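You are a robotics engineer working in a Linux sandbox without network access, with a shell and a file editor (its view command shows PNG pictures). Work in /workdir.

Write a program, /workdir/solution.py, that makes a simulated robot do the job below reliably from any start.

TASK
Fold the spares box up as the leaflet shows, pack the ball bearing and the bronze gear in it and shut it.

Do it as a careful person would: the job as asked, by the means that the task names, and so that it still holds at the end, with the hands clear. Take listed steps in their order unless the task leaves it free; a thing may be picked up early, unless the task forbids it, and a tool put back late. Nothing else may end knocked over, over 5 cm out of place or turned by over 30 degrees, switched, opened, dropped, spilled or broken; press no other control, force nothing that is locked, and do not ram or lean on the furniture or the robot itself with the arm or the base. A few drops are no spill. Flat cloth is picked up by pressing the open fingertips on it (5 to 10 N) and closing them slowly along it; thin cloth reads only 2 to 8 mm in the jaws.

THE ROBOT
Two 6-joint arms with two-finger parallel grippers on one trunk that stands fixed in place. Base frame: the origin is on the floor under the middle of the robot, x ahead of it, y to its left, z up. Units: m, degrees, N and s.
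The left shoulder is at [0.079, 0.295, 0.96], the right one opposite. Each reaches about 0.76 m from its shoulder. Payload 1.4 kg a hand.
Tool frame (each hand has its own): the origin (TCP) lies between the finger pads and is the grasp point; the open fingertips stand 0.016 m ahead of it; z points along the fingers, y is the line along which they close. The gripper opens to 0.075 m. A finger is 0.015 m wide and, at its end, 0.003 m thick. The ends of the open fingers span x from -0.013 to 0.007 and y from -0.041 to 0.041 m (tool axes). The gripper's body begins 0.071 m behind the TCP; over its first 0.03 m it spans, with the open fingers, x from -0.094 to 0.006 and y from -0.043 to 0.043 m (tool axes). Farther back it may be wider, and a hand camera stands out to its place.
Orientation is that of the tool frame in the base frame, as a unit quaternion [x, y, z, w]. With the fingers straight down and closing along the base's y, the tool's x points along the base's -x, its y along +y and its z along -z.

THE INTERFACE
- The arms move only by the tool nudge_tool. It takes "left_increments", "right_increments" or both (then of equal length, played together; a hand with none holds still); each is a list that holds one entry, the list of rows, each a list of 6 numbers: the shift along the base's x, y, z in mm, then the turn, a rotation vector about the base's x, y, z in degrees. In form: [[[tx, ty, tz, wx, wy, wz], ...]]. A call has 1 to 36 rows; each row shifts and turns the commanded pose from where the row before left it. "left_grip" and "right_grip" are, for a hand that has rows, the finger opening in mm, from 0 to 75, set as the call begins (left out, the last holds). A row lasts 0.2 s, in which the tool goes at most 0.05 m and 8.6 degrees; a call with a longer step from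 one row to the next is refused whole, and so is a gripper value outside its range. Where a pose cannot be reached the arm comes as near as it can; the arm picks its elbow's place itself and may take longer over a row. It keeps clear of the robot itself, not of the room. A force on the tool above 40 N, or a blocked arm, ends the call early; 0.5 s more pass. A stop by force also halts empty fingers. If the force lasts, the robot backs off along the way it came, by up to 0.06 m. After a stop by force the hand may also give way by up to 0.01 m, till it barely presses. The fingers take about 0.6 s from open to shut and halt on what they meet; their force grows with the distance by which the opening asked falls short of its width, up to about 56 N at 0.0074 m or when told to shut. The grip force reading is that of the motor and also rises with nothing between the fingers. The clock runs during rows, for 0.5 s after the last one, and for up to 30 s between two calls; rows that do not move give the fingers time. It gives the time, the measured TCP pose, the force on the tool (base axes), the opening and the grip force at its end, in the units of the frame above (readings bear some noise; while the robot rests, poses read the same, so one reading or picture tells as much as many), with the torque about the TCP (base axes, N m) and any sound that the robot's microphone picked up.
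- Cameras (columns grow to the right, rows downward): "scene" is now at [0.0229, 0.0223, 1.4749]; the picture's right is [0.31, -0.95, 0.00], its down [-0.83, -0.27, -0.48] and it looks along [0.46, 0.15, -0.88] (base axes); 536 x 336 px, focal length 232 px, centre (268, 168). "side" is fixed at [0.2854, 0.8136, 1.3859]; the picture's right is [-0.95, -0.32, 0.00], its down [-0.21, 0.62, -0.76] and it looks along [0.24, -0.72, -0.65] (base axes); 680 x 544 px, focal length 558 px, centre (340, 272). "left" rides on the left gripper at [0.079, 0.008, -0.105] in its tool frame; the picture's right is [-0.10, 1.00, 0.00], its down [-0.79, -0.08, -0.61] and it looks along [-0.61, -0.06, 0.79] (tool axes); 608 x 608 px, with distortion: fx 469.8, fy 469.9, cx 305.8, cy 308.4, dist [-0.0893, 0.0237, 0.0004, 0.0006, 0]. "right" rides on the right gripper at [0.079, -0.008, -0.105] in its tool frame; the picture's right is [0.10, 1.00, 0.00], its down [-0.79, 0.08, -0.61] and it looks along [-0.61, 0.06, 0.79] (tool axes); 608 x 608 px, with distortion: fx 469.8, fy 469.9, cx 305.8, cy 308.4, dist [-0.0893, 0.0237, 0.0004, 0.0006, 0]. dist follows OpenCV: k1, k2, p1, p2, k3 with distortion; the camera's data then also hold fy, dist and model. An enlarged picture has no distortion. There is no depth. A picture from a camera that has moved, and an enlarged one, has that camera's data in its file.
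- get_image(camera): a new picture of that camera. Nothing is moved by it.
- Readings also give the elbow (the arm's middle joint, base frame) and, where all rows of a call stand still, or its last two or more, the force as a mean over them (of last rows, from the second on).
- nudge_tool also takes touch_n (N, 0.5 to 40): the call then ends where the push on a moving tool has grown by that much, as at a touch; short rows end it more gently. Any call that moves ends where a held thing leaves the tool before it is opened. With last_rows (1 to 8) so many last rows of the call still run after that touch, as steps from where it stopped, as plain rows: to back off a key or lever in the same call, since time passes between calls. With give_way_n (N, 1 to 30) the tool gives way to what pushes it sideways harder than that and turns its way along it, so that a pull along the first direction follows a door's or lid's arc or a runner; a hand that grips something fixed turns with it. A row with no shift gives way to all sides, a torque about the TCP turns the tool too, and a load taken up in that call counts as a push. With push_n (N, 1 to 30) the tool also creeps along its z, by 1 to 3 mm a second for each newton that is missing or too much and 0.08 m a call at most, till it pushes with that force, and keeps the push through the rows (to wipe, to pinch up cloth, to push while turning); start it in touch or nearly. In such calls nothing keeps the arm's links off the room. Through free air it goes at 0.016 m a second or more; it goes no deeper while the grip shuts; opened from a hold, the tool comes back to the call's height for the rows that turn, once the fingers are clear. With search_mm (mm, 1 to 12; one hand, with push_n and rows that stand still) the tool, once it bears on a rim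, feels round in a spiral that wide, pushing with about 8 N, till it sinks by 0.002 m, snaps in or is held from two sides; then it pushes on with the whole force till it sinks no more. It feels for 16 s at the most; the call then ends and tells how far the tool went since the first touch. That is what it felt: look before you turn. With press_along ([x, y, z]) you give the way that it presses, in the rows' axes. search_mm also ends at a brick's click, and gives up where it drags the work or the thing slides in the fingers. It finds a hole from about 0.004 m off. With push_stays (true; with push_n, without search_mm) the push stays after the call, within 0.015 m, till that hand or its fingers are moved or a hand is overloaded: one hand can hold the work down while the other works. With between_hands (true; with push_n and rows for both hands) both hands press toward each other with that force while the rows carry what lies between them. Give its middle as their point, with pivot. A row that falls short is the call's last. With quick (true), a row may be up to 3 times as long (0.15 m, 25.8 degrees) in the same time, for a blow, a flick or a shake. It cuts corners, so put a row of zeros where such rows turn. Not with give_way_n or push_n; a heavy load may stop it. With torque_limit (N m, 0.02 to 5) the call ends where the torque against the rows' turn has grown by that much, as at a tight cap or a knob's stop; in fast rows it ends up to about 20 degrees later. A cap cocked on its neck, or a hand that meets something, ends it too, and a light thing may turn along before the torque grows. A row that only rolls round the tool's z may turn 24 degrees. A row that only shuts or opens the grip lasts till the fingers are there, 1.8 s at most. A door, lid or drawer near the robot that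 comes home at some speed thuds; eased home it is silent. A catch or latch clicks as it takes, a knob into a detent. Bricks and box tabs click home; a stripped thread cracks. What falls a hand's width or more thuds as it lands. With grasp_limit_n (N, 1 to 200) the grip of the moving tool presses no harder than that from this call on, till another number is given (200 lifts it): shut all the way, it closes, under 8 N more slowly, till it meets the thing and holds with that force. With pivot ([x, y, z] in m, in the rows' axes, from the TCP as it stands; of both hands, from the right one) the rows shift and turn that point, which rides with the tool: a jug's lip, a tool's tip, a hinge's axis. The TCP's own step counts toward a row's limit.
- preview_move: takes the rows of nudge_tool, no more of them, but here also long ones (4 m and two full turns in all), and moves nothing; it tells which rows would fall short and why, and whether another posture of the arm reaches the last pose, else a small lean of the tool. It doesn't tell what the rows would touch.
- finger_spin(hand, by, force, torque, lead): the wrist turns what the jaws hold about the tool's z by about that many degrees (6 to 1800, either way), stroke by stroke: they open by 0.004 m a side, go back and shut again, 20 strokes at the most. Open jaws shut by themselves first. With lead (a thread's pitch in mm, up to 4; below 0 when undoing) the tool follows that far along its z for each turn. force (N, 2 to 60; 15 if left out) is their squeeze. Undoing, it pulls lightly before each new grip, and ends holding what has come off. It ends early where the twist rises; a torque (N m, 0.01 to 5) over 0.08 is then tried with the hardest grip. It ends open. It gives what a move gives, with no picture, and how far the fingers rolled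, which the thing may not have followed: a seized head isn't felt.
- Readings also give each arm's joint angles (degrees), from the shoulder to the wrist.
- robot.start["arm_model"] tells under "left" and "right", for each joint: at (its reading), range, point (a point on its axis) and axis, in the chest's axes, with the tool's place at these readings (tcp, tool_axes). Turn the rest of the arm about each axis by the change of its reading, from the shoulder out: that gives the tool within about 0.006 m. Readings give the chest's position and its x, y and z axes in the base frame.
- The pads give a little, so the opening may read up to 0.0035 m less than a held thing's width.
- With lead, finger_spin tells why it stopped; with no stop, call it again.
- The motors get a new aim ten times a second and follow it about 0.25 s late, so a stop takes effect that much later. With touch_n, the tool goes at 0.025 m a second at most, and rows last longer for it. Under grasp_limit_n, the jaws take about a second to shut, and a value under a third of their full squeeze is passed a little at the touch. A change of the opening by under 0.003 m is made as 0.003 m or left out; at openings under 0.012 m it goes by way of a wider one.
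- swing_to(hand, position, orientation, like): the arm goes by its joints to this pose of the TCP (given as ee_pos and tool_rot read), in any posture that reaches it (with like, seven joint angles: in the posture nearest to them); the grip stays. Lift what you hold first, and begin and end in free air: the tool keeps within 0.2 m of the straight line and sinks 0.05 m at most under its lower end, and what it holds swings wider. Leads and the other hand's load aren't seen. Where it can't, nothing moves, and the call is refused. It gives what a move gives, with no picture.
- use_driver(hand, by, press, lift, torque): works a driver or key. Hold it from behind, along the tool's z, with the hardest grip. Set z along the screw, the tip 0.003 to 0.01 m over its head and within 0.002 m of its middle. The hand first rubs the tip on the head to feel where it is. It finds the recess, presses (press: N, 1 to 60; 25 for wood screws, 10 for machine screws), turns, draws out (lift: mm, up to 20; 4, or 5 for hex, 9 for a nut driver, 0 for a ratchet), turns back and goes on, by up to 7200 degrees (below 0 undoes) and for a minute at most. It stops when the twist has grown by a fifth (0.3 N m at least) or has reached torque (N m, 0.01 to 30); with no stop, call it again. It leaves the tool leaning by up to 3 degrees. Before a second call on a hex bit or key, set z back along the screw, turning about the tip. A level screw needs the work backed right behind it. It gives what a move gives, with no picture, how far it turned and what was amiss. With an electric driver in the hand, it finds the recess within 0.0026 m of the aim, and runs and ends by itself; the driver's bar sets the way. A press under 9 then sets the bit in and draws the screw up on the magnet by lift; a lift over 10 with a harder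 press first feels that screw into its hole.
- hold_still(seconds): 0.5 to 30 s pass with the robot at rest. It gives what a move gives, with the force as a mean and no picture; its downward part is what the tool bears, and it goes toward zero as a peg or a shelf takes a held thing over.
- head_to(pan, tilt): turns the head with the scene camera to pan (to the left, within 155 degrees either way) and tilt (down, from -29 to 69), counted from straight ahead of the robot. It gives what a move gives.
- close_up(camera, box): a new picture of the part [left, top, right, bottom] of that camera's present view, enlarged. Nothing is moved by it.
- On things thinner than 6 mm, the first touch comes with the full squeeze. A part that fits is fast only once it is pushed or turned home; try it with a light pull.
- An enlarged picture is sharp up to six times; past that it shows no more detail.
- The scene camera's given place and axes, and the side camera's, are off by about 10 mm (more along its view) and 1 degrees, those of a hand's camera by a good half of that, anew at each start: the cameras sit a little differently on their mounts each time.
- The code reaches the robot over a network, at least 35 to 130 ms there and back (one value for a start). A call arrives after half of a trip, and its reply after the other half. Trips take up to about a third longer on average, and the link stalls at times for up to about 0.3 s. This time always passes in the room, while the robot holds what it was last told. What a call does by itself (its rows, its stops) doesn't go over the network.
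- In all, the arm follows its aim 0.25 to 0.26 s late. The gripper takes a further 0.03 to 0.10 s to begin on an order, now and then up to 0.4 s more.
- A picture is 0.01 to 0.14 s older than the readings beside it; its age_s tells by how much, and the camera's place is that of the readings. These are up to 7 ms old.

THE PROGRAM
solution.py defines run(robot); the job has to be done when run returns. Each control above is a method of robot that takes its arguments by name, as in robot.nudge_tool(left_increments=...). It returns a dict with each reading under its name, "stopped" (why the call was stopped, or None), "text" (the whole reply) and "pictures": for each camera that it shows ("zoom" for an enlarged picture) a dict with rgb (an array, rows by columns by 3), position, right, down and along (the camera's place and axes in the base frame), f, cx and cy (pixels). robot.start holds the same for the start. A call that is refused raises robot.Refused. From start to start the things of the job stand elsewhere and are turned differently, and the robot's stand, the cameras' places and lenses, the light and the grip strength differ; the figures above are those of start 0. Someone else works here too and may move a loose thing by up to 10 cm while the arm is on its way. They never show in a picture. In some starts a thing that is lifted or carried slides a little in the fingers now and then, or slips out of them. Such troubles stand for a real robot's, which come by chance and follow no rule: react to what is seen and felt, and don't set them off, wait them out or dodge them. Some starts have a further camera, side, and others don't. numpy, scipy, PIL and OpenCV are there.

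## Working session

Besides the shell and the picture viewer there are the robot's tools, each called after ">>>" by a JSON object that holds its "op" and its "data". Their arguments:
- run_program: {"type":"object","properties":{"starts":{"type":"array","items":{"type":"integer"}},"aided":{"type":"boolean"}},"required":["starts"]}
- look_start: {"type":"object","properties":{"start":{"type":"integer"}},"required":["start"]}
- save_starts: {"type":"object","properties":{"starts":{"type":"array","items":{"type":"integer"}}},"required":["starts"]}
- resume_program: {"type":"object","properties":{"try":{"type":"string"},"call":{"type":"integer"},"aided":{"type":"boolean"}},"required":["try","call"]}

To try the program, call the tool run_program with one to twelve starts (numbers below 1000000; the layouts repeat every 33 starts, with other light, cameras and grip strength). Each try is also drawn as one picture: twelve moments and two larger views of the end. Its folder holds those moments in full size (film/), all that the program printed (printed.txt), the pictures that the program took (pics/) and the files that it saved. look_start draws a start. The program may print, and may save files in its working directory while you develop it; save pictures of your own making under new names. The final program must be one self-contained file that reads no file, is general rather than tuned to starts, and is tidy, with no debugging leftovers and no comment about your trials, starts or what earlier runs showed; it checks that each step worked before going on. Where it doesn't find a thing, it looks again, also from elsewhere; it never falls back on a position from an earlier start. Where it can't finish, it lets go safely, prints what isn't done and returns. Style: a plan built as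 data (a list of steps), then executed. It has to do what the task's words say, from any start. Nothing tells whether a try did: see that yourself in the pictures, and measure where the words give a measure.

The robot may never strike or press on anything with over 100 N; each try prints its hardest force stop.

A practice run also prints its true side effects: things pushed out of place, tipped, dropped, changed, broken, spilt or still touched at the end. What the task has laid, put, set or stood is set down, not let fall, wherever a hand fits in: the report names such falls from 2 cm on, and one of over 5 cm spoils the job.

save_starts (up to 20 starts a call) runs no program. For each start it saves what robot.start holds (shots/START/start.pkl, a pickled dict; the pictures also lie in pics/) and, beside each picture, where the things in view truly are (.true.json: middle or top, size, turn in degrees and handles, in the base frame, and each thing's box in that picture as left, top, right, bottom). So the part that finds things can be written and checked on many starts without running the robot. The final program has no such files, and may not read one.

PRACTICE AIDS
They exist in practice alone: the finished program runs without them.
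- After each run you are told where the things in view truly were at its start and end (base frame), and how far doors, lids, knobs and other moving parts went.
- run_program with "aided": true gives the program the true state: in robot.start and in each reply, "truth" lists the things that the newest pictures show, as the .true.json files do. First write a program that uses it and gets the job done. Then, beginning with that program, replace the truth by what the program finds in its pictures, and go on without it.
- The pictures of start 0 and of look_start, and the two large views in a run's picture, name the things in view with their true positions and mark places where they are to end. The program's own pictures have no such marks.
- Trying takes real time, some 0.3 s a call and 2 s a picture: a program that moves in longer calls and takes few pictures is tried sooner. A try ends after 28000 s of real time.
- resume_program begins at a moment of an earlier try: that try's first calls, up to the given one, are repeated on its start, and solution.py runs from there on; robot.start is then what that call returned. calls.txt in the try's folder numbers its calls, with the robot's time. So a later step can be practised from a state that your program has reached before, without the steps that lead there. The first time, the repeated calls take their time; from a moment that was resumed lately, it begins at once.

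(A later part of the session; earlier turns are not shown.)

>>> {"op": "run_program", "data": {"starts": [45,49,5,13], "aided": true}}

```text
start 45: the program ran to its end; ended at 1080 s after 474 calls; force stops 0; side effects: none; picture: runs/094_start45/film.png
truly, at the start (base frame, m): spares box middle [0.425, -0.01, 0.741], turned -168.0 degrees; ball bearing middle [0.323, -0.324, 0.749], turned 27.0 degrees; spares box inside top [0.425, -0.012, 0.743], turned -168.0 degrees; bronze gear middle [0.415, -0.341, 0.748], turned -15.0 degrees; spares box right lid wing middle [0.38, -0.221, 0.741], turned to 0.0 degrees (shut 90.0, open 0.0); priming bung middle [0.33, 0.555, 0.756], turned -90.0 degrees; black thumb nut middle [0.395, 0.523, 0.747], turned -90.0 degrees; spares box right back ear middle [0.349, -0.128, 0.741], turned to 0.0 degrees (shut 90.0, open 0.0); spares box lid middle [0.466, -0.199, 0.741], turned to 0.0 degrees (shut 90.0, open 0.0); black thumb nut middle [0.395, 0.585, 0.747], turned -90.0 degrees; spares box lid flap middle [0.486, -0.286, 0.741], turned to 0.0 degrees (shut 90.0, open 0.0); spares box back wall middle [0.446, -0.107, 0.741], turned to -0.0 degrees (shut 90.0, open 0.0); spares box right side middle [0.328, -0.032, 0.741], turned to 0.0 degrees (shut 90.0, open 0.0); pump vane middle [0.465, 0.602, 0.758], turned 0.0 degrees; pump vane middle [0.54, 0.518, 0.758], turned 0.0 degrees; spares box inner wall middle [0.392, 0.137, 0.741], turned to 0.0 degrees (shut 90.0, open 0.0)
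truly, at the end (base frame, m): spares box middle [0.342, -0.036, 0.742], turned -123.0 degrees; ball bearing middle [0.319, -0.44, 0.749], turned 26.0 degrees; spares box inside top [0.344, -0.037, 0.743], turned -123.0 degrees; bronze gear middle [0.401, -0.4, 0.748], turned -15.0 degrees; spares box right back ear middle [0.375, -0.163, 0.763], turned to -25.6 degrees (shut 90.0, open 0.0); spares box right side middle [0.3, -0.101, 0.764], turned to 87.5 degrees (shut 90.0, open 0.0); spares box right lid wing middle [0.458, -0.218, 0.742], turned to 0.3 degrees (shut 90.0, open 0.0); spares box left front ear middle [0.301, 0.087, 0.764], turned to -5.5 degrees (shut 90.0, open 0.0); spares box right front ear middle [0.211, -0.057, 0.764], turned to -25.5 degrees (shut 90.0, open 0.0); black thumb nut middle [0.395, 0.585, 0.747], turned -90.0 degrees; spares box inner wall middle [0.218, 0.046, 0.75], turned to 5.9 degrees (shut 90.0, open 0.0); spares box back wall middle [0.426, -0.091, 0.741], turned to 0.1 degrees (shut 90.0, open 0.0); spares box wall top middle [0.238, 0.032, 0.742], turned to 13.1 degrees (shut 90.0, open 0.0); spares box left side middle [0.385, 0.029, 0.764], turned to 87.5 degrees (shut 90.0, open 0.0); spares box lid middle [0.504, -0.142, 0.741], turned to 0.0 degrees (shut 90.0, open 0.0); spares box front wall middle [0.259, 0.018, 0.742], turned to -0.3 degrees (shut 90.0, open 0.0)
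truly, parts that move: spares box right lid wing turns from 90 (shut) to 0 (open) degrees: 0 at the start, 0 to 0.3 on the way, 0.3 at the end; spares box right back ear turns from 90 (shut) to 0 (open) degrees: 0 at the start, -48.8 to 0.3 on the way, -25.6 at the end; spares box lid turns from 90 (shut) to 0 (open) degrees: 0 at the start, -0.3 to 0.2 on the way, 0 at the end; spares box lid flap turns from 90 (shut) to 0 (open) degrees: 0 at the start, 0 to 0 on the way, 0 at the end; spares box back wall turns from 90 (shut) to 0 (open) degrees: -0 at the start, -0 to 0.4 on the way, 0.1 at the end; spares box right side turns from 90 (shut) to 0 (open) degrees: 0 at the start, 0 to 151.6 on the way, 87.5 at the end; spares box inner wall turns from 90 (shut) to 0 (open) degrees: 0 at the start, -0.3 to 23.5 on the way, 5.9 at the end; spares box wall top turns from 90 (shut) to 0 (open) degrees: -0 at the start, -0 to 41 on the way, 13.1 at the end

start 49: the program ran to its end; ended at 2393 s after 1050 calls; force stops 0; side effects: none; picture: runs/094_start49/film.png
truly, at the start (base frame, m): spares box middle [0.382, 0.09, 0.741], turned -13.0 degrees; ball bearing middle [0.323, -0.349, 0.749], turned -17.0 degrees; spares box inside top [0.382, 0.091, 0.743], turned -13.0 degrees; bronze gear middle [0.363, -0.254, 0.748], turned 116.0 degrees; pump vane middle [0.415, 0.468, 0.758], turned 0.0 degrees; black thumb nut middle [0.345, 0.473, 0.747], turned -90.0 degrees; pump vane middle [0.415, 0.51, 0.758], turned 0.0 degrees; priming bung middle [0.28, 0.505, 0.756], turned -90.0 degrees; black thumb nut middle [0.345, 0.535, 0.747], turned -90.0 degrees; pump vane middle [0.49, 0.468, 0.758], turned 0.0 degrees; pump vane middle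 [0.415, 0.552, 0.758], turned 0.0 degrees; spares box lid flap middle [0.446, 0.365, 0.741], turned to 0.0 degrees (shut 90.0, open 0.0); pump vane middle [0.49, 0.51, 0.758], turned 0.0 degrees; pump vane middle [0.49, 0.552, 0.758], turned 0.0 degrees; spares box left lid wing middle [0.339, 0.301, 0.741], turned to 0.0 degrees (shut 90.0, open 0.0); spares box lid middle [0.425, 0.278, 0.741], turned to 0.0 degrees (shut 90.0, open 0.0)
truly, at the end (base frame, m): spares box middle [0.453, -0.091, 0.741], turned -11.0 degrees; spares box inside top [0.453, -0.09, 0.743], turned -11.0 degrees; priming bung middle [0.28, 0.505, 0.756], turned -90.0 degrees; black thumb nut middle [0.345, 0.473, 0.747], turned -90.0 degrees; pump vane middle [0.415, 0.468, 0.758], turned 0.0 degrees; spares box wall top middle [0.438, -0.163, 0.786], turned to 89.8 degrees (shut 90.0, open 0.0); black thumb nut middle [0.345, 0.535, 0.747], turned -90.0 degrees; spares box front wall middle [0.438, -0.167, 0.764], turned to 89.3 degrees (shut 90.0, open 0.0); spares box inner wall middle [0.439, -0.16, 0.764], turned to 89.3 degrees (shut 90.0, open 0.0); pump vane middle [0.415, 0.51, 0.758], turned 0.0 degrees; spares box lid flap middle [0.44, -0.155, 0.762], turned to 84.3 degrees (shut 90.0, open 0.0); spares box left side middle [0.377, -0.076, 0.764], turned to 89.7 degrees (shut 90.0, open 0.0); spares box left lid wing middle [0.384, -0.073, 0.766], turned to 95.4 degrees (shut 90.0, open 0.0); spares box lid middle [0.454, -0.084, 0.783], turned to 95.3 degrees (shut 90.0, open 0.0); pump cover middle [0.33, 0.65, 0.748], turned -90.0 degrees; spares box right lid wing middle [0.523, -0.1, 0.766], turned to 93.3 degrees (shut 90.0, open 0.0)
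truly, parts that move: spares box lid flap turns from 90 (shut) to 0 (open) degrees: 0 at the start, 0 to 104.8 on the way, 84.3 at the end; spares box left lid wing turns from 90 (shut) to 0 (open) degrees: 0 at the start, 0 to 161 on the way, 95.4 at the end; spares box lid turns from 90 (shut) to 0 (open) degrees: 0 at the start, -0.3 to 95.3 on the way, 95.3 at the end; spares box left back ear turns from 90 (shut) to 0 (open) degrees: 0 at the start, -20.3 to 157.2 on the way, 89.4 at the end; spares box back wall turns from 90 (shut) to 0 (open) degrees: -0 at the start, -1 to 90.7 on the way, 87.4 at the end; spares box left side turns from 90 (shut) to 0 (open) degrees: 0 at the start, 0 to 143.1 on the way, 89.7 at the end; spares box front wall turns from 90 (shut) to 0 (open) degrees: -0 at the start, -0.3 to 90.7 on the way, 89.3 at the end; spares box left front ear turns from 90 (shut) to 0 (open) degrees: -0 at the start, -20.3 to 155.1 on the way, 89.6 at the end
Trouble: a move was stopped: right hand out of reach, approached as far as the arm can: row 21 (row 21: the arm would meet the robot's body; short by 0.003 m and 1.0 degrees)

start 5: the program ran to its end; ended at 2280 s after 1026 calls; force stops 1, the hardest at 50 N; side effects: spares box is still touched; picture: runs/094_start5/film.png
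truly, at the start (base frame, m): spares box middle [0.458, 0.323, 0.741], turned 24.0 degrees; ball bearing middle [0.619, -0.011, 0.749], turned -121.0 degrees; spares box inside top [0.457, 0.325, 0.743], turned 24.0 degrees; bronze gear middle [0.511, -0.24, 0.748], turned 47.0 degrees; spares box left side middle [0.367, 0.282, 0.741], turned to 0.0 degrees (shut 90.0, open 0.0); spares box left back ear middle [0.327, 0.372, 0.741], turned to 0.0 degrees (shut 90.0, open 0.0); spares box left front ear middle [0.409, 0.19, 0.741], turned to -0.0 degrees (shut 90.0, open 0.0); spares box left lid wing middle [0.296, 0.465, 0.741], turned to 0.0 degrees (shut 90.0, open 0.0); spares box back wall middle [0.417, 0.414, 0.741], turned to -0.0 degrees (shut 90.0, open 0.0); spares box front wall middle [0.499, 0.233, 0.741], turned to -0.0 degrees (shut 90.0, open 0.0); spares box wall top middle [0.509, 0.209, 0.741], turned to -0.0 degrees (shut 90.0, open 0.0); spares box lid middle [0.378, 0.499, 0.741], turned to -0.0 degrees (shut 90.0, open 0.0); spares box inner wall middle [0.52, 0.186, 0.741], turned to 0.0 degrees (shut 90.0, open 0.0); spares box right side middle [0.548, 0.364, 0.741], turned to -0.0 degrees (shut 90.0, open 0.0); spares box right back ear middle [0.507, 0.454, 0.741], turned to 0.0 degrees (shut 90.0, open 0.0); spares box lid flap middle [0.341, 0.581, 0.741], turned to 0.0 degrees (shut 90.0, open 0.0)
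truly, at the end (base frame, m): spares box middle [0.414, -0.033, 0.741], turned 12.0 degrees; spares box inside top [0.413, -0.032, 0.743], turned 12.0 degrees; bronze gear middle [0.439, -0.405, 0.748], turned 17.0 degrees; spares box lid flap middle [0.354, 0.236, 0.755], turned to 49.9 degrees (shut 90.0, open 0.0); spares box inner wall middle [0.429, -0.101, 0.764], turned to 84.1 degrees (shut 90.0, open 0.0); spares box front wall middle [0.43, -0.108, 0.764], turned to 89.4 degrees (shut 90.0, open 0.0); spares box wall top middle [0.429, -0.105, 0.786], turned to 95.0 degrees (shut 90.0, open 0.0); spares box right side middle [0.488, -0.017, 0.764], turned to 90.2 degrees (shut 90.0, open 0.0); spares box left side middle [0.339, -0.05, 0.764], turned to 89.8 degrees (shut 90.0, open 0.0); spares box lid middle [0.372, 0.155, 0.742], turned to -0.1 degrees (shut 90.0, open 0.0); spares box right back ear middle [0.448, 0.047, 0.764], turned to 94.9 degrees (shut 90.0, open 0.0); spares box left back ear middle [0.348, 0.025, 0.764], turned to 93.6 degrees (shut 90.0, open 0.0); spares box right lid wing middle [0.439, 0.173, 0.758], turned to 99.1 degrees (shut 90.0, open 0.0); spares box left lid wing middle [0.301, 0.143, 0.759], turned to 91.6 degrees (shut 90.0, open 0.0); spares box back wall middle [0.392, 0.064, 0.742], turned to 0.1 degrees (shut 90.0, open 0.0); black thumb nut middle [0.445, 0.623, 0.747], turned -90.0 degrees
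truly, parts that move: spares box left side turns from 90 (shut) to 0 (open) degrees: 0 at the start, 0 to 146.9 on the way, 89.8 at the end; spares box left back ear turns from 90 (shut) to 0 (open) degrees: 0 at the start, -28.5 to 157.5 on the way, 93.6 at the end; spares box left front ear turns from 90 (shut) to 0 (open) degrees: -0 at the start, -28.5 to 164 on the way, 89.6 at the end; spares box left lid wing turns from 90 (shut) to 0 (open) degrees: 0 at the start, 0 to 153.3 on the way, 91.6 at the end; spares box back wall turns from 90 (shut) to 0 (open) degrees: -0 at the start, -0.9 to 0.8 on the way, 0.1 at the end; spares box front wall turns from 90 (shut) to 0 (open) degrees: -0 at the start, -0.2 to 90.8 on the way, 89.4 at the end; spares box wall top turns from 90 (shut) to 0 (open) degrees: -0 at the start, -0 to 157.8 on the way, 95 at the end; spares box lid turns from 90 (shut) to 0 (open) degrees: -0 at the start, -0.2 to 0.2 on the way, -0.1 at the end

start 13: the program ran to its end; ended at 1007 s after 483 calls; force stops 0; side effects: none; picture: runs/094_start13/film.png
truly, at the start (base frame, m): spares box middle [0.456, 0.054, 0.741], turned -165.0 degrees; ball bearing middle [0.338, -0.226, 0.749], turned -66.0 degrees; spares box inside top [0.457, 0.052, 0.743], turned -165.0 degrees; bronze gear middle [0.542, -0.25, 0.748], turned -48.0 degrees; black thumb nut middle [0.395, 0.573, 0.747], turned -90.0 degrees; priming bung middle [0.33, 0.605, 0.756], turned -90.0 degrees; pump vane middle [0.465, 0.568, 0.758], turned 0.0 degrees; black thumb nut middle [0.395, 0.635, 0.747], turned -90.0 degrees; pump vane middle [0.465, 0.61, 0.758], turned 0.0 degrees; pump vane middle [0.465, 0.652, 0.758], turned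 0.0 degrees; pump vane middle [0.54, 0.652, 0.758], turned 0.0 degrees; pump cover middle [0.38, 0.75, 0.748], turned -90.0 degrees; spares box inner wall middle [0.416, 0.199, 0.741], turned to 0.0 degrees (shut 90.0, open 0.0); spares box wall top middle [0.423, 0.174, 0.741], turned to 0.0 degrees (shut 90.0, open 0.0); spares box front wall middle [0.43, 0.149, 0.741], turned to 0.0 degrees (shut 90.0, open 0.0); spares box left front ear middle [0.525, 0.178, 0.741], turned to 0.0 degrees (shut 90.0, open 0.0)
truly, at the end (base frame, m): spares box middle [0.349, -0.02, 0.741], turned -117.0 degrees; ball bearing middle [0.345, -0.429, 0.749], turned -67.0 degrees; spares box inside top [0.35, -0.021, 0.743], turned -117.0 degrees; bronze gear middle [0.428, -0.409, 0.748], turned -47.0 degrees; spares box right back ear middle [0.393, -0.143, 0.764], turned to -28.3 degrees (shut 90.0, open 0.0); spares box left front ear middle [0.295, 0.097, 0.764], turned to -3.7 degrees (shut 90.0, open 0.0); spares box right side middle [0.313, -0.089, 0.764], turned to 88.7 degrees (shut 90.0, open 0.0); spares box right lid wing middle [0.482, -0.189, 0.742], turned to 0.2 degrees (shut 90.0, open 0.0); spares box right front ear middle [0.22, -0.056, 0.764], turned to -28.3 degrees (shut 90.0, open 0.0); spares box left side middle [0.384, 0.049, 0.764], turned to 85.6 degrees (shut 90.0, open 0.0); spares box inner wall middle [0.216, 0.048, 0.75], turned to 2.6 degrees (shut 90.0, open 0.0); spares box back wall middle [0.437, -0.066, 0.742], turned to 0.2 degrees (shut 90.0, open 0.0); spares box wall top middle [0.237, 0.037, 0.743], turned to 15.1 degrees (shut 90.0, open 0.0); spares box front wall middle [0.26, 0.025, 0.742], turned to 0.1 degrees (shut 90.0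, open 0.0); spares box lid middle [0.52, -0.109, 0.742], turned to -0.3 degrees (shut 90.0, open 0.0); black thumb nut middle [0.395, 0.635, 0.747], turned -90.0 degrees
truly, parts that move: spares box inner wall turns from 90 (shut) to 0 (open) degrees: 0 at the start, -0.5 to 16 on the way, 2.6 at the end; spares box wall top turns from 90 (shut) to 0 (open) degrees: 0 at the start, 0 to 45.4 on the way, 15.1 at the end; spares box front wall turns from 90 (shut) to 0 (open) degrees: 0 at the start, -1.1 to 0.3 on the way, 0.1 at the end; spares box left front ear turns from 90 (shut) to 0 (open) degrees: 0 at the start, -24.8 to 1.4 on the way, -3.7 at the end; spares box right lid wing turns from 90 (shut) to 0 (open) degrees: 0 at the start, 0 to 0.2 on the way, 0.2 at the end; spares box right front ear turns from 90 (shut) to 0 (open) degrees: 0 at the start, -53.4 to 0.2 on the way, -28.3 at the end; spares box lid flap turns from 90 (shut) to 0 (open) degrees: -0.5 at the start, -0.5 to -0 on the way, -0.1 at the end; spares box right back ear turns from 90 (shut) to 0 (open) degrees: 0 at the start, -53.4 to 0.4 on the way, -28.3 at the end
```

```bash
cd /workdir; for s in 45 49; do echo "=== $s"; grep -v "^     f[01]" runs/094_start$s/log.txt | cut -c1-200 | sed -n '/fold the near side/,$p'; done
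```

```text
=== 45
 156  299 w 323 == fold the near side
 156  299 w 323   > pinch RS 0.94 L hd -72 lean 20 az  39 44
 174  332 w 354    box (415 104 195) d(7.3 9.0 0.4) RS 16/19 ag 0.59 0.5s
 174  332 w 356   > fold RS 25 0.87 R hd 126 lean 36 az -90 | hd -15 lean  0 az-180
 200  415 w 454    box (417 105 195) d(7.9 9.0 0.3) RS 82/85 RBE -6/-7 RFE -7/-7 ag 0.59 0.9s
 200  415 w 455   > fold RS 25 0.98 R hd -44 lean 24 az-120 | hd -15 lean  0 az-180
 221  488 w 535    box (418 106 195) d(8.1 9.4 0.2) RS 88/91 RBE -24/-26 RFE -27/-26 ag 0.60 1.0s
 221  488 w 535 == fold the far side
 221  488 w 535    place 1.17 (400 35 205) 0s
 221  488 w 535   > slide  1.28 L hd -68 lean  2 az-158 
 231  508 w 555    box (402 36 205) d(8.4 9.2 0.4) RS 85/88 RBE -24/-26 RFE -28/-26 ag 0.58 0.4s
 231  508 w 555   > pinch LS 1.17 L hd -67 lean 23 az-165 52
   ## STOPPED stopped in row 2 (left hand): the held thing left the tool; the commanded pose is now the measured one
 255  548 w 597    box (396 32 205) d(7.9 9.0 0.7) RS 85/88 LS 10/8? RBE -24/-26 RFE -26/-26 ag 0.59 0.8s
 255  548 w 597   > pinch LS 1.17 L hd -66 lean 23 az-165 52
 275  587 w 638    box (395 30 205) d(8.0 9.0 0.6) RS 85/88? LS 30/28 RBE -24/-26 RFE -26/-26 ag 0.59 1.0s
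 275  587 w 639   > fold LS 25 1.02 L hd  58 lean 24 az  90 | hd -60 lean 12 az -60
 299  666 w 723    box (394 29 205) d(8.4 9.2 0.5) RS 85/88? LS 90/88 RBE -24/-26 LBE -18/-17? RFE -28/-26 LFE -18/-17 ag 0.62 1.6s
 299  666 w 723 == bend the wall top
 299  666 w 723   > pinch TOP 0.78 L hd  23 lean 18 az -92 38
 319  702 w 760    box (393 30 205) d(8.1 9.5 0.5) RS 85/88? LS 90/87 RBE -25/-26 LBE -18/-17? RFE -28/-26 LFE -18/-17 TOP 6/6 IW 0/2 ag 0.62 1.5s
 319  702 w 760   > pinch TOP 0.78 L hd  22 lean 18 az -93 38
 341  741 w 799    box (393 30 204) d(8.5 9.2 0.4) RS 84/88? LS 90/87 RBE -24/-26 LBE -18/-17? RFE -27/-26 LFE -18/-17 TOP 9/11 IW 0/4 ag 0.62 1.4s
 341  741 w 799   > pinch TOP 0.78 L hd  22 lean 18 az -93 38
 361  777 w 835    box (394 31 204) d(8.7 9.4 0.3) RS 84/88? LS 90/87 RBE -24/-26 LBE -18/-17? RFE -27/-26 LFE -17/-17 TOP 12/13 IW 0/4 ag 0.62 1.5s
 361  777 w 835   > pinch TOP 0.78 L hd  22 lean 18 az -93 38
 380  813 w 872    box (394 29 204) d(9.2 8.7 0.3) RS 84/88? LS 90/87 RBE -24/-26 LBE -19/-17? RFE -27/-26 LFE -16/-17 TOP 12/16 IW 0/5 ag 0.62 1.5s
 380  813 w 872   > pinch TOP 0.78 L hd  22 lean 18 az -93 38
 400  850 w 909    box (394 30 204) d(8.4 9.3 0.3) RS 84/88? LS 90/87 RBE -24/-26 LBE -19/-17? RFE -27/-26 LFE -16/-17 TOP 18/16 IW 0/6 ag 0.62 1.5s
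 400  850 w 909 == turn in the left front ear
 400  850 w 910   > fold_ear  0.96 L hd  48 lean 36 az 150 | hd 120 lean  0 az-180
 418  912 w 978    box (383 12 213) d(8.9 9.0 0.4) RS 84/88 LS 90/88? RBE -24/-26 LBE -18/-16? RFE -27/-26 LFE -6/-7 TOP 15/14 IW 0/6 ag 0.61 1.8s
 418  912 w 979   > fold_ear  0.97 L hd  46 lean 24 az 150 | hd  -0 lean  0 az-180
 436  968 w1050    box (379 5 217) d(8.6 8.7 0.6) RS 84/88 LS 90/88? RBE -24/-26 LBE -19/-17? RFE -28/-26 LFE -6/-7 TOP 14/13 IW 0/6 ag 0.59 1.8s
 436  968 w1051   > fold_ear  0.96 L hd -24 lean 36 az 120 | hd  -0 lean  0 az-180
 455 1024 w1136    box (373 -11 225) d(9.1 8.8 0.5) RS 84/88 LS 91/88 RBE -24/-26 LBE -19/-17? RFE -19/-26 LFE -6/-6 TOP 14/13 IW 0/6 ag 0.57 1.9s
 455 1024 w1138   > fold_ear  0.73 L hd   2 lean 24 az 120 | hd  60 lean  0 az-180
 473 1078 w1209    box (351 -27 237) d(8.9 8.8 0.4) RS 86/88 LS 91/88 RBE -25/-26 LBE -19/-17? RFE -25/-26 LFE -5/-6 TOP 13/13 IW 0/6 ag 0.55 1.8s
 473 1078 w1209 NOT DONE turn in the left front ear
 474 1078 w1211 box [342, -36, 2] -123.0 RS 88 LS 88 RBE -26 LBE -17? RFE -26 LFE -6 TOP 13 IW 6
wall 17:09:59
=== 49
 150  283 w 307 == fold the near side
 150  283 w 307   > pinch LS 0.94 L hd  79 lean 20 az  11 44
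 169  321 w 342    box (388 101 347) d(20.2 -15.9 -0.5) LS 14/18 ag 0.63 0.6s
 169  321 w 343   > fold LS 25 0.91 L hd-106 lean 24 az  90 | hd  42 lean 24 az -90
 197  405 w 438    box (390 101 347) d(20.1 -16.2 -0.4) LS 84/85 LBE -7/-8 LFE -9/-8? ag 0.63 1.1s
 197  405 w 438 == fold the far side
 197  405 w 438    place 1.12 (400 -35 -25) 0s
 197  405 w 438   > slide  1.28 L hd-111 lean  6 az 159 
 207  431 w 464    box (400 -34 335) d(19.5 -15.4 -0.4) LS 82/84? LBE -7/-8 LFE -9/-8 ag 0.59 0.5s
 207  431 w 464   > pinch RS 1.10 R hd  68 lean 24 az 175 52
 229  471 w 504    box (398 -32 335) d(19.6 -15.5 -0.5) RS 18/14? LS 82/84? LBE -7/-8 LFE -9/-8 ag 0.61 0.8s
 229  471 w 505   > fold RS 25 1.02 R hd -28 lean 24 az -90 | hd  45 lean  0 az-180
 252  548 w 585    box (397 -32 335) d(19.3 -15.7 -0.4) RS 89/89? LS 82/84? RBE -23/-22? LBE -7/-8 RFE -23/-22 LFE -9/-8 ag 0.63 1.3s
 252  548 w 585 == bend the wall top
 252  548 w 585   > pinch TOP 0.78 R hd -23 lean 18 az  92 38
 270  582 w 623    box (397 -33 335) d(19.4 -15.8 -0.6) RS 89/89? LS 82/84? RBE -23/-22? LBE -7/-8 RFE -23/-22 LFE -9/-8 TOP 5/7 IW 0/2 ag 0.63 1.1s
 270  582 w 623   > pinch TOP 0.78 R hd -23 lean 18 az  92 38
 289  616 w 657    box (397 -34 336) d(19.9 -15.5 -0.3) RS 89/89? LS 81/84? RBE -23/-22? LBE -7/-8 RFE -22/-22 LFE -9/-8 TOP 5/10 IW 0/4 ag 0.63 1.2s
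 289  616 w 657   > pinch TOP 0.78 R hd -22 lean 18 az  93 38
 307  649 w 690    box (398 -32 336) d(20.1 -15.7 -0.5) RS 90/89? LS 81/84? RBE -23/-22? LBE -7/-8 RFE -22/-22 LFE -9/-8 TOP 4/8 IW 0/4 ag 0.63 1.5s
 307  649 w 690   > pinch TOP 0.77 R hd -22 lean 18 az  93 38
 325  683 w 726    box (397 -34 336) d(20.2 -15.4 -0.3) RS 90/89? LS 81/84? RBE -24/-22? LBE -7/-8 RFE -22/-22 LFE -9/-8 TOP 5/10 IW 0/4 ag 0.63 1.3s
 325  683 w 729    place 0.78 (400 35 25) 3s
 325  683 w 729   > pinch TOP 0.64 R hd -22 lean 16 az  97 33
 344  721 w 764    box (397 -34 336) d(20.2 -15.4 -0.4) RS 89/89? LS 81/84? RBE -24/-22? LBE -7/-8 RFE -22/-22 LFE -9/-8 TOP 5/12 IW 0/4 ag 0.63 1.4s
 344  721 w 764 NOT DONE bend the wall top
 344  721 w 764 == turn in the left front ear
 344  721 w 765   > fold_ear  0.66 R hd  90 lean 36 az -90 | hd  -0 lean 12 az  90
 348  736 w 778    TROUBLE a move was stopped: right hand out of reach, approached as far as the arm can: row 21 (row 21: the arm would meet the robot's body; short by 0.003 m and 1.0 degrees) [('fold
 357  753 w 799    box (397 -34 336) d(20.2 -15.4 -0.4) RS 89/89? LS 81/84? RBE -24/-22? LBE -7/-8 RFE -22/-22 LFE -9/-8 TOP 5/12 IW 0/4 ag 0.63 1.5s
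 357  753 w 802    place 1.08 (400 35 25) 2s
 357  753 w 802   > slide  1.28 L hd -81 lean  9 az-171 
 369  783 w 827    box (402 34 385) d(19.7 -15.4 -0.4) RS 89/89? LS 79/80? RBE -24/-22 LBE -7/-8 RFE -22/-22? LFE -9/-8? TOP 16/12? IW 0/4? ag 0.56 0.9s
 369  783 w 828   > fold_ear  1.08 R hd -58 lean 24 az-120 | hd  -0 lean  0 az-180
 387  839 w 889    box (403 34 385) d(20.8 -15.3 -0.1) RS 90/89? LS 70/73? RBE -24/-22 LBE -7/-8 RFE -22/-22? LFE 95/93? TOP 16/12? IW 0/4? ag 0.60 1.7s
 387  839 w 889 == turn in the right front ear
 387  839 w 892    place 0.96 (400 -35 -25) 1s
 387  839 w 892   > slide  1.28 L hd -98 lean 20 az 172 
 403  870 w 922    box (404 -31 336) d(19.1 -15.6 -0.5) RS 88/89? LS 68/70? RBE -24/-22? LBE -2/-8 RFE -23/-22 LFE 93/93 TOP 11/12 IW 0/4 ag 0.61 0.9s
 403  870 w 923   > fold_ear  0.96 R hd  54 lean 36 az -90 | hd -15 lean  0 az-180
 420  923 w 983    box (382 -29 326) d(19.0 -15.1 -0.6) RS 88/89? LS 69/70? RBE -23/-22? LBE -2/-8 RFE -7/-7 LFE 93/93? TOP 9/11 IW 0/4 ag 0.64 2.0s
 420  923 w 984   > fold_ear  0.96 R hd   9 lean 36 az-120 | hd  -0 lean  0 az-180
 437  977 w1055    box (379 -26 324) d(19.1 -15.1 -0.7) RS 89/89? LS 69/70? RBE -23/-22? LBE -9/-8 RFE -7/-7 LFE 92/93? TOP 9/10 IW 0/4 ag 0.63 1.9s
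 437  977 w1055   > fold_ear  0.96 R hd -48 lean 36 az-150 | hd  -0 lean  0 az-180
 455 1033 w1137    box (380 -26 324) d(19.3 -15.1 -0.6) RS 79/79? LS 69/70? RBE -23/-22? LBE -8/-8 RFE 90/90 LFE 92/93? TOP 6/10 IW 0/4 ag 0.62 1.8s
 455 1033 w1137 == turn in the left back ear
 455 1033 w1138   > fold_ear  0.96 L hd  -5 lean 36 az  60 | hd 135 lean  0 az-180
 472 1091 w1212    box (381 -26 324) d(19.9 -15.3 -0.4) RS 80/79? LS 72/76? RBE -24/-22? LBE 96/94 RFE 90/90 LFE 92/92? TOP 5/10 IW 0/4 ag 0.60 1.8s
 472 1091 w1212 == turn in the right back ear
 472 1091 w1230    place 0.85 (370 35 12) 15s
 472 1091 w1230   > slide  1.26 L hd -94 lean 18 az 176 
 483 1133 w1273    box (370 31 372) d(19.7 -14.9 -0.3) RS 80/79? LS 70/72? RBE -24/-22 LBE 94/94 RFE 90/90? LFE 94/92? TOP 12/10? IW 0/4? ag 0.59 1.0s
 483 1133 w1274   > fold_ear  0.84 L hd  30 lean 36 az 120 | hd -60 lean  0 az-180
 502 1190 w1368    box (370 31 372) d(19.9 -15.0 -0.5) RS 73/73? LS 71/72? RBE 95/95 LBE 94/94 RFE 90/90? LFE 94/92? TOP 14/10? IW 0/4? ag 0.65 1.9s
 502 1190 w1368 == roll the front wall over the ears
 502 1190 w1368 == set the right side upright
 502 1190 w1370   > fold RS 97 1 1.02 L hd  76 lean 24 az  60 | hd 120 lean  0 az-180
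 517 1234 w1440    box (370 31 372) d(18.8 -15.1 -0.7) RS 90/90? LS 71/72? RBE 95/95 LBE 94/94 RFE 90/90? LFE 94/92? TOP 14/10? IW 0/4? ag 0.65 2.0s
 517 1234 w1440 == set the left side upright
 517 1234 w1442   > fold LS 97 1 0.71 L hd -90 lean 48 az  90 | hd 104 lean 24 az -60
 535 1277 w1504    box (370 32 372) d(19.4 -15.3 -0.4) RS 90/90? LS 85/86? RBE 95/95 LBE 93/94 RFE 90/90? LFE 94/92? TOP 14/10? IW 0/4? ag 0.65 1.5s
 535 1277 w1505   > <lambda>  0.94 R hd  12 lean 16 az -78 | hd-108 lean 24 az 120
 570 1351 w1642    box (371 32 372) d(19.9 -14.5 -0.3) RS 90/90? LS 84/86? RBE 95/95 LBE 94/94 RFE 90/90? LFE 92/88? FW 53/52? TOP 70/53?! IW 44/64?! ag 0.63 2.1s
 570 1351 w1642 == set the left side upright
 570 1351 w1643   > fold LS 97 1 0.86 R hd  90 lean 36 az -90 | hd -74 lean 24 az  90
 585 1389 w1705    box (371 32 372) d(20.1 -14.7 -0.3) RS 90/90? LS 84/86? RBE 95/95 LBE 94/94 RFE 90/90? LFE 92/88? FW 53/52? TOP 70/53?! IW 44/64?! ag 0.65 2.0s
 585 1389 w1707   > fold LS 97 1 0.70 L hd -90 lean 48 az  90 | hd 104 lean 24 az -60
 601 1429 w1772    box (371 32 372) d(19.8 -14.6 -0.3) RS 90/90? LS 84/86? RBE 95/95 LBE 94/94 RFE 90/90? LFE 92/89? FW 53/52? TOP 70/53?! IW 44/64?! ag 0.64 2.0s
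 601 1429 w1772 NOT DONE set the left side upright
 601 1429 w1773    place 1.02 (400 -35 -25) 1s
 601 1429 w1773   > slide  1.28 L hd-103 lean  6 az 167 
 612 1456 w1814    box (400 -33 335) d(19.8 -15.1 -0.5) RS 90/90? LS 82/84? RBE 95/95? LBE 95/94? RFE 90/90 LFE 92/89 FW 51/51 TOP 70/53! IW 44/62! ag 0.58 1.1s
 612 1456 w1814   > <lambda>  1.02 R hd -23 lean 13 az -86 | hd  60 lean 24 az  60
   ## heard: click, click
 648 1528 w1889    box (398 -33 335) d(18.7 -14.6 -0.8) RBE 95/95? LBE 95/94? ag 0.65 1.7s
 648 1528 w1889 == fold the right lid wing
 648 1528 w1889    place 1.08 (318 -210 -25) 0s
 648 1528 w1889   > slide  1.27 R hd  65 lean  1 az 155 
 658 1550 w1908    box (320 -211 335) d(17.2 -13.7 -0.8) RBE 96/95 LBE 95/94 ag 0.59 0.4s
 658 1550 w1908   > pinch RW 1.08 R hd  68 lean 23 az 175 52
 677 1583 w1940    box (321 -211 335) d(17.5 -13.6 -0.4) RBE 96/95 LBE 95/94 RW 8/0? ag 0.64 0.9s
 677 1583 w1940   > pinch RW 1.08 R hd  68 lean 23 az 176 52
 694 1615 w1974    box (321 -211 337) d(17.7 -14.0 -0.2) RBE 96/95 LBE 95/94 RW 12/0?! ag 0.64 0.9s
 694 1615 w1974   > pinch RW 1.08 R hd  70 lean 23 az 177 52
 715 1655 w2015    box (320 -211 336) d(17.3 -13.5 -0.6) RBE 96/95 LBE 95/94 RW 21/13?! ag 0.64 0.8s
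 715 1655 w2015   > fold RW 22 1.02 R hd -28 lean 24 az -90 | hd  45 lean  0 az-180
 747 1727 w2118    box (320 -211 336) d(17.0 -13.5 -0.7) RBE 96/95 LBE 95/94 RW 93/94? ag 0.65 0.9s
 747 1727 w2118 == fold the left lid wing
 747 1727 w2118   > pinch LW 0.94 R hd  64 lean 19 az -48 44
 764 1760 w2161    box (320 -210 337) d(17.2 -13.6 -0.5) RBE 96/95 LBE 95/94 RW 93/94? LW 8/13? ag 0.66 1.0s
 764 1760 w2161   > pinch LW 0.94 R hd  64 lean 19 az -48 44
 783 1794 w2203    box (319 -210 337) d(17.1 -13.9 -0.5) RBE 96/95 LBE 95/94 RW 93/94? LW 21/25? ag 0.66 1.0s
 783 1794 w2205   > fold LW 22 0.92 L hd  58 lean 24 az  90 | hd  59 lean 12 az -90
 813 1866 w2311    box (319 -210 336) d(17.1 -13.4 -0.8) RBE 96/95 LBE 96/94 RW 95/94? LW 95/96? ag 0.64 1.1s
 813 1866 w2311 == fold the lid flap
 813 1866 w2311   > pinch FLAP 0.94 L hd -26 lean 19 az-139 44
 830 1898 w2354    box (319 -211 336) d(17.6 -13.8 -0.7) RBE 96/94 LBE 95/93 FLAP 11/17? RW 94/94? LW 95/96? ag 0.63 1.2s
 830 1898 w2354   > pinch FLAP 0.94 L hd -26 lean 19 az-139 44
 849 1934 w2398    box (318 -209 336) d(17.2 -13.5 -1.0) RBE 95/94 LBE 95/93 FLAP 15/29?! RW 95/94? LW 95/96? ag 0.64 1.2s
 849 1934 w2398   > pinch FLAP 0.94 L hd -27 lean 19 az-139 44
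 868 1970 w2441    box (319 -208 336) d(17.3 -13.9 -0.9) RBE 95/94 LBE 95/93 FLAP 30/38?! RW 95/94? LW 95/96? ag 0.65 1.2s
 868 1970 w2442   > fold FLAP 1 1.18 L hd  59 lean 12 az 120 | hd  -0 lean  0 az-180
 896 2016 w2523    box (319 -208 336) d(17.3 -13.8 -0.9) RBE 95/94 LBE 95/93 FLAP 48/52? RW 95/94? LW 95/96? ag 0.65 1.4s
 896 2016 w2523 == raise the back wall
 896 2016 w2569    place 0.65 (475 -105 -12) 42s
 896 2016 w2569   > slide  1.28 R hd  74 lean  1 az 164 
 908 2069 w2611    box (473 -106 347) d(19.0 -15.8 -0.6) RBE 95/94? LBE 95/93? FLAP 48/52? RW 94/94? LW 57/96?! ag 0.59 1.0s
 908 2069 w2665    place 0.65 (475 -105 -12) 43s
 908 2069 w2665   > lift_lid  0.65 L hd -11 lean 32 az 163 | hd -45 lean  0 az-180
 935 2160 w2779    box (473 -105 347) d(19.2 -16.2 -0.9) RBE 95/94? LBE 95/93? BW 32/35? LID 2/0? FLAP 44/44? RW 92/94? LW 53/96! ag 0.68 1.8s
 935 2160 w2779 == pack the ball bearing
 935 2160 w2779   > act  1.30 R hd  -0 lean  0 az-180 
 935 2160 w2779   > take ball bearing 1.30 R hd  -0 lean  0 az-180 
 961 2207 w2845    things ring [448. -96.   3.] d[ 21. -16.   0.] gear [ 435. -391.    0.] d[ 17. -17.   0.]
 962 2207 w2847    box (473 -105 347) d(19.3 -16.2 -0.7) RBE 95/94? LBE 94/93? BW 32/34? LID 2/0? FLAP 43/44? RW 92/94? LW 53/96! ag 0.68 0.8s
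 962 2207 w2847 == pack the bronze gear
 962 2207 w2847   > act  1.18 R hd -15 lean 10 az 165 
 962 2207 w2847   > take bronze gear 1.18 R hd -15 lean 10 az 165 
 987 2252 w2897    things ring [448. -96.   3.] d[ 21. -16.   0.] gear [ 506. -111.    3.] d[ 19. -17.   0.]
 988 2252 w2899    box (473 -105 347) d(19.3 -16.2 -0.7) RBE 95/94? LBE 94/93? BW 32/34? LID 2/0? FLAP 43/44? RW 92/94? LW 53/96! ag 0.68 0.9s
 988 2252 w2899 == shut the lid
 988 2252 w2942    place 0.40 (475 -105 -12) 38s
 988 2252 w2942   > shut  0.40 L hd  48 lean 16 az 128 | hd -13 lean 20 az-103
1049 2391 w3218    box (471 -107 348) d(18.7 -15.5 -0.6) RBE 90/90? LBE 90/89? BW 88/87? LID 94/95? FLAP 86/84 RW 90/93? LW 90/95? ag 0.67 2.0s
ALL DONE
1050 2391 w3221 box [453, -91, 1] -11.0 RS 90? LS 90 RBE 90? LBE 89? RFE 90 LFE 90 FW 89 TOP 90 IW 89 BW 87? LID 95? FLAP 84 RW 93? LW 95?
wall 17:43:29
```

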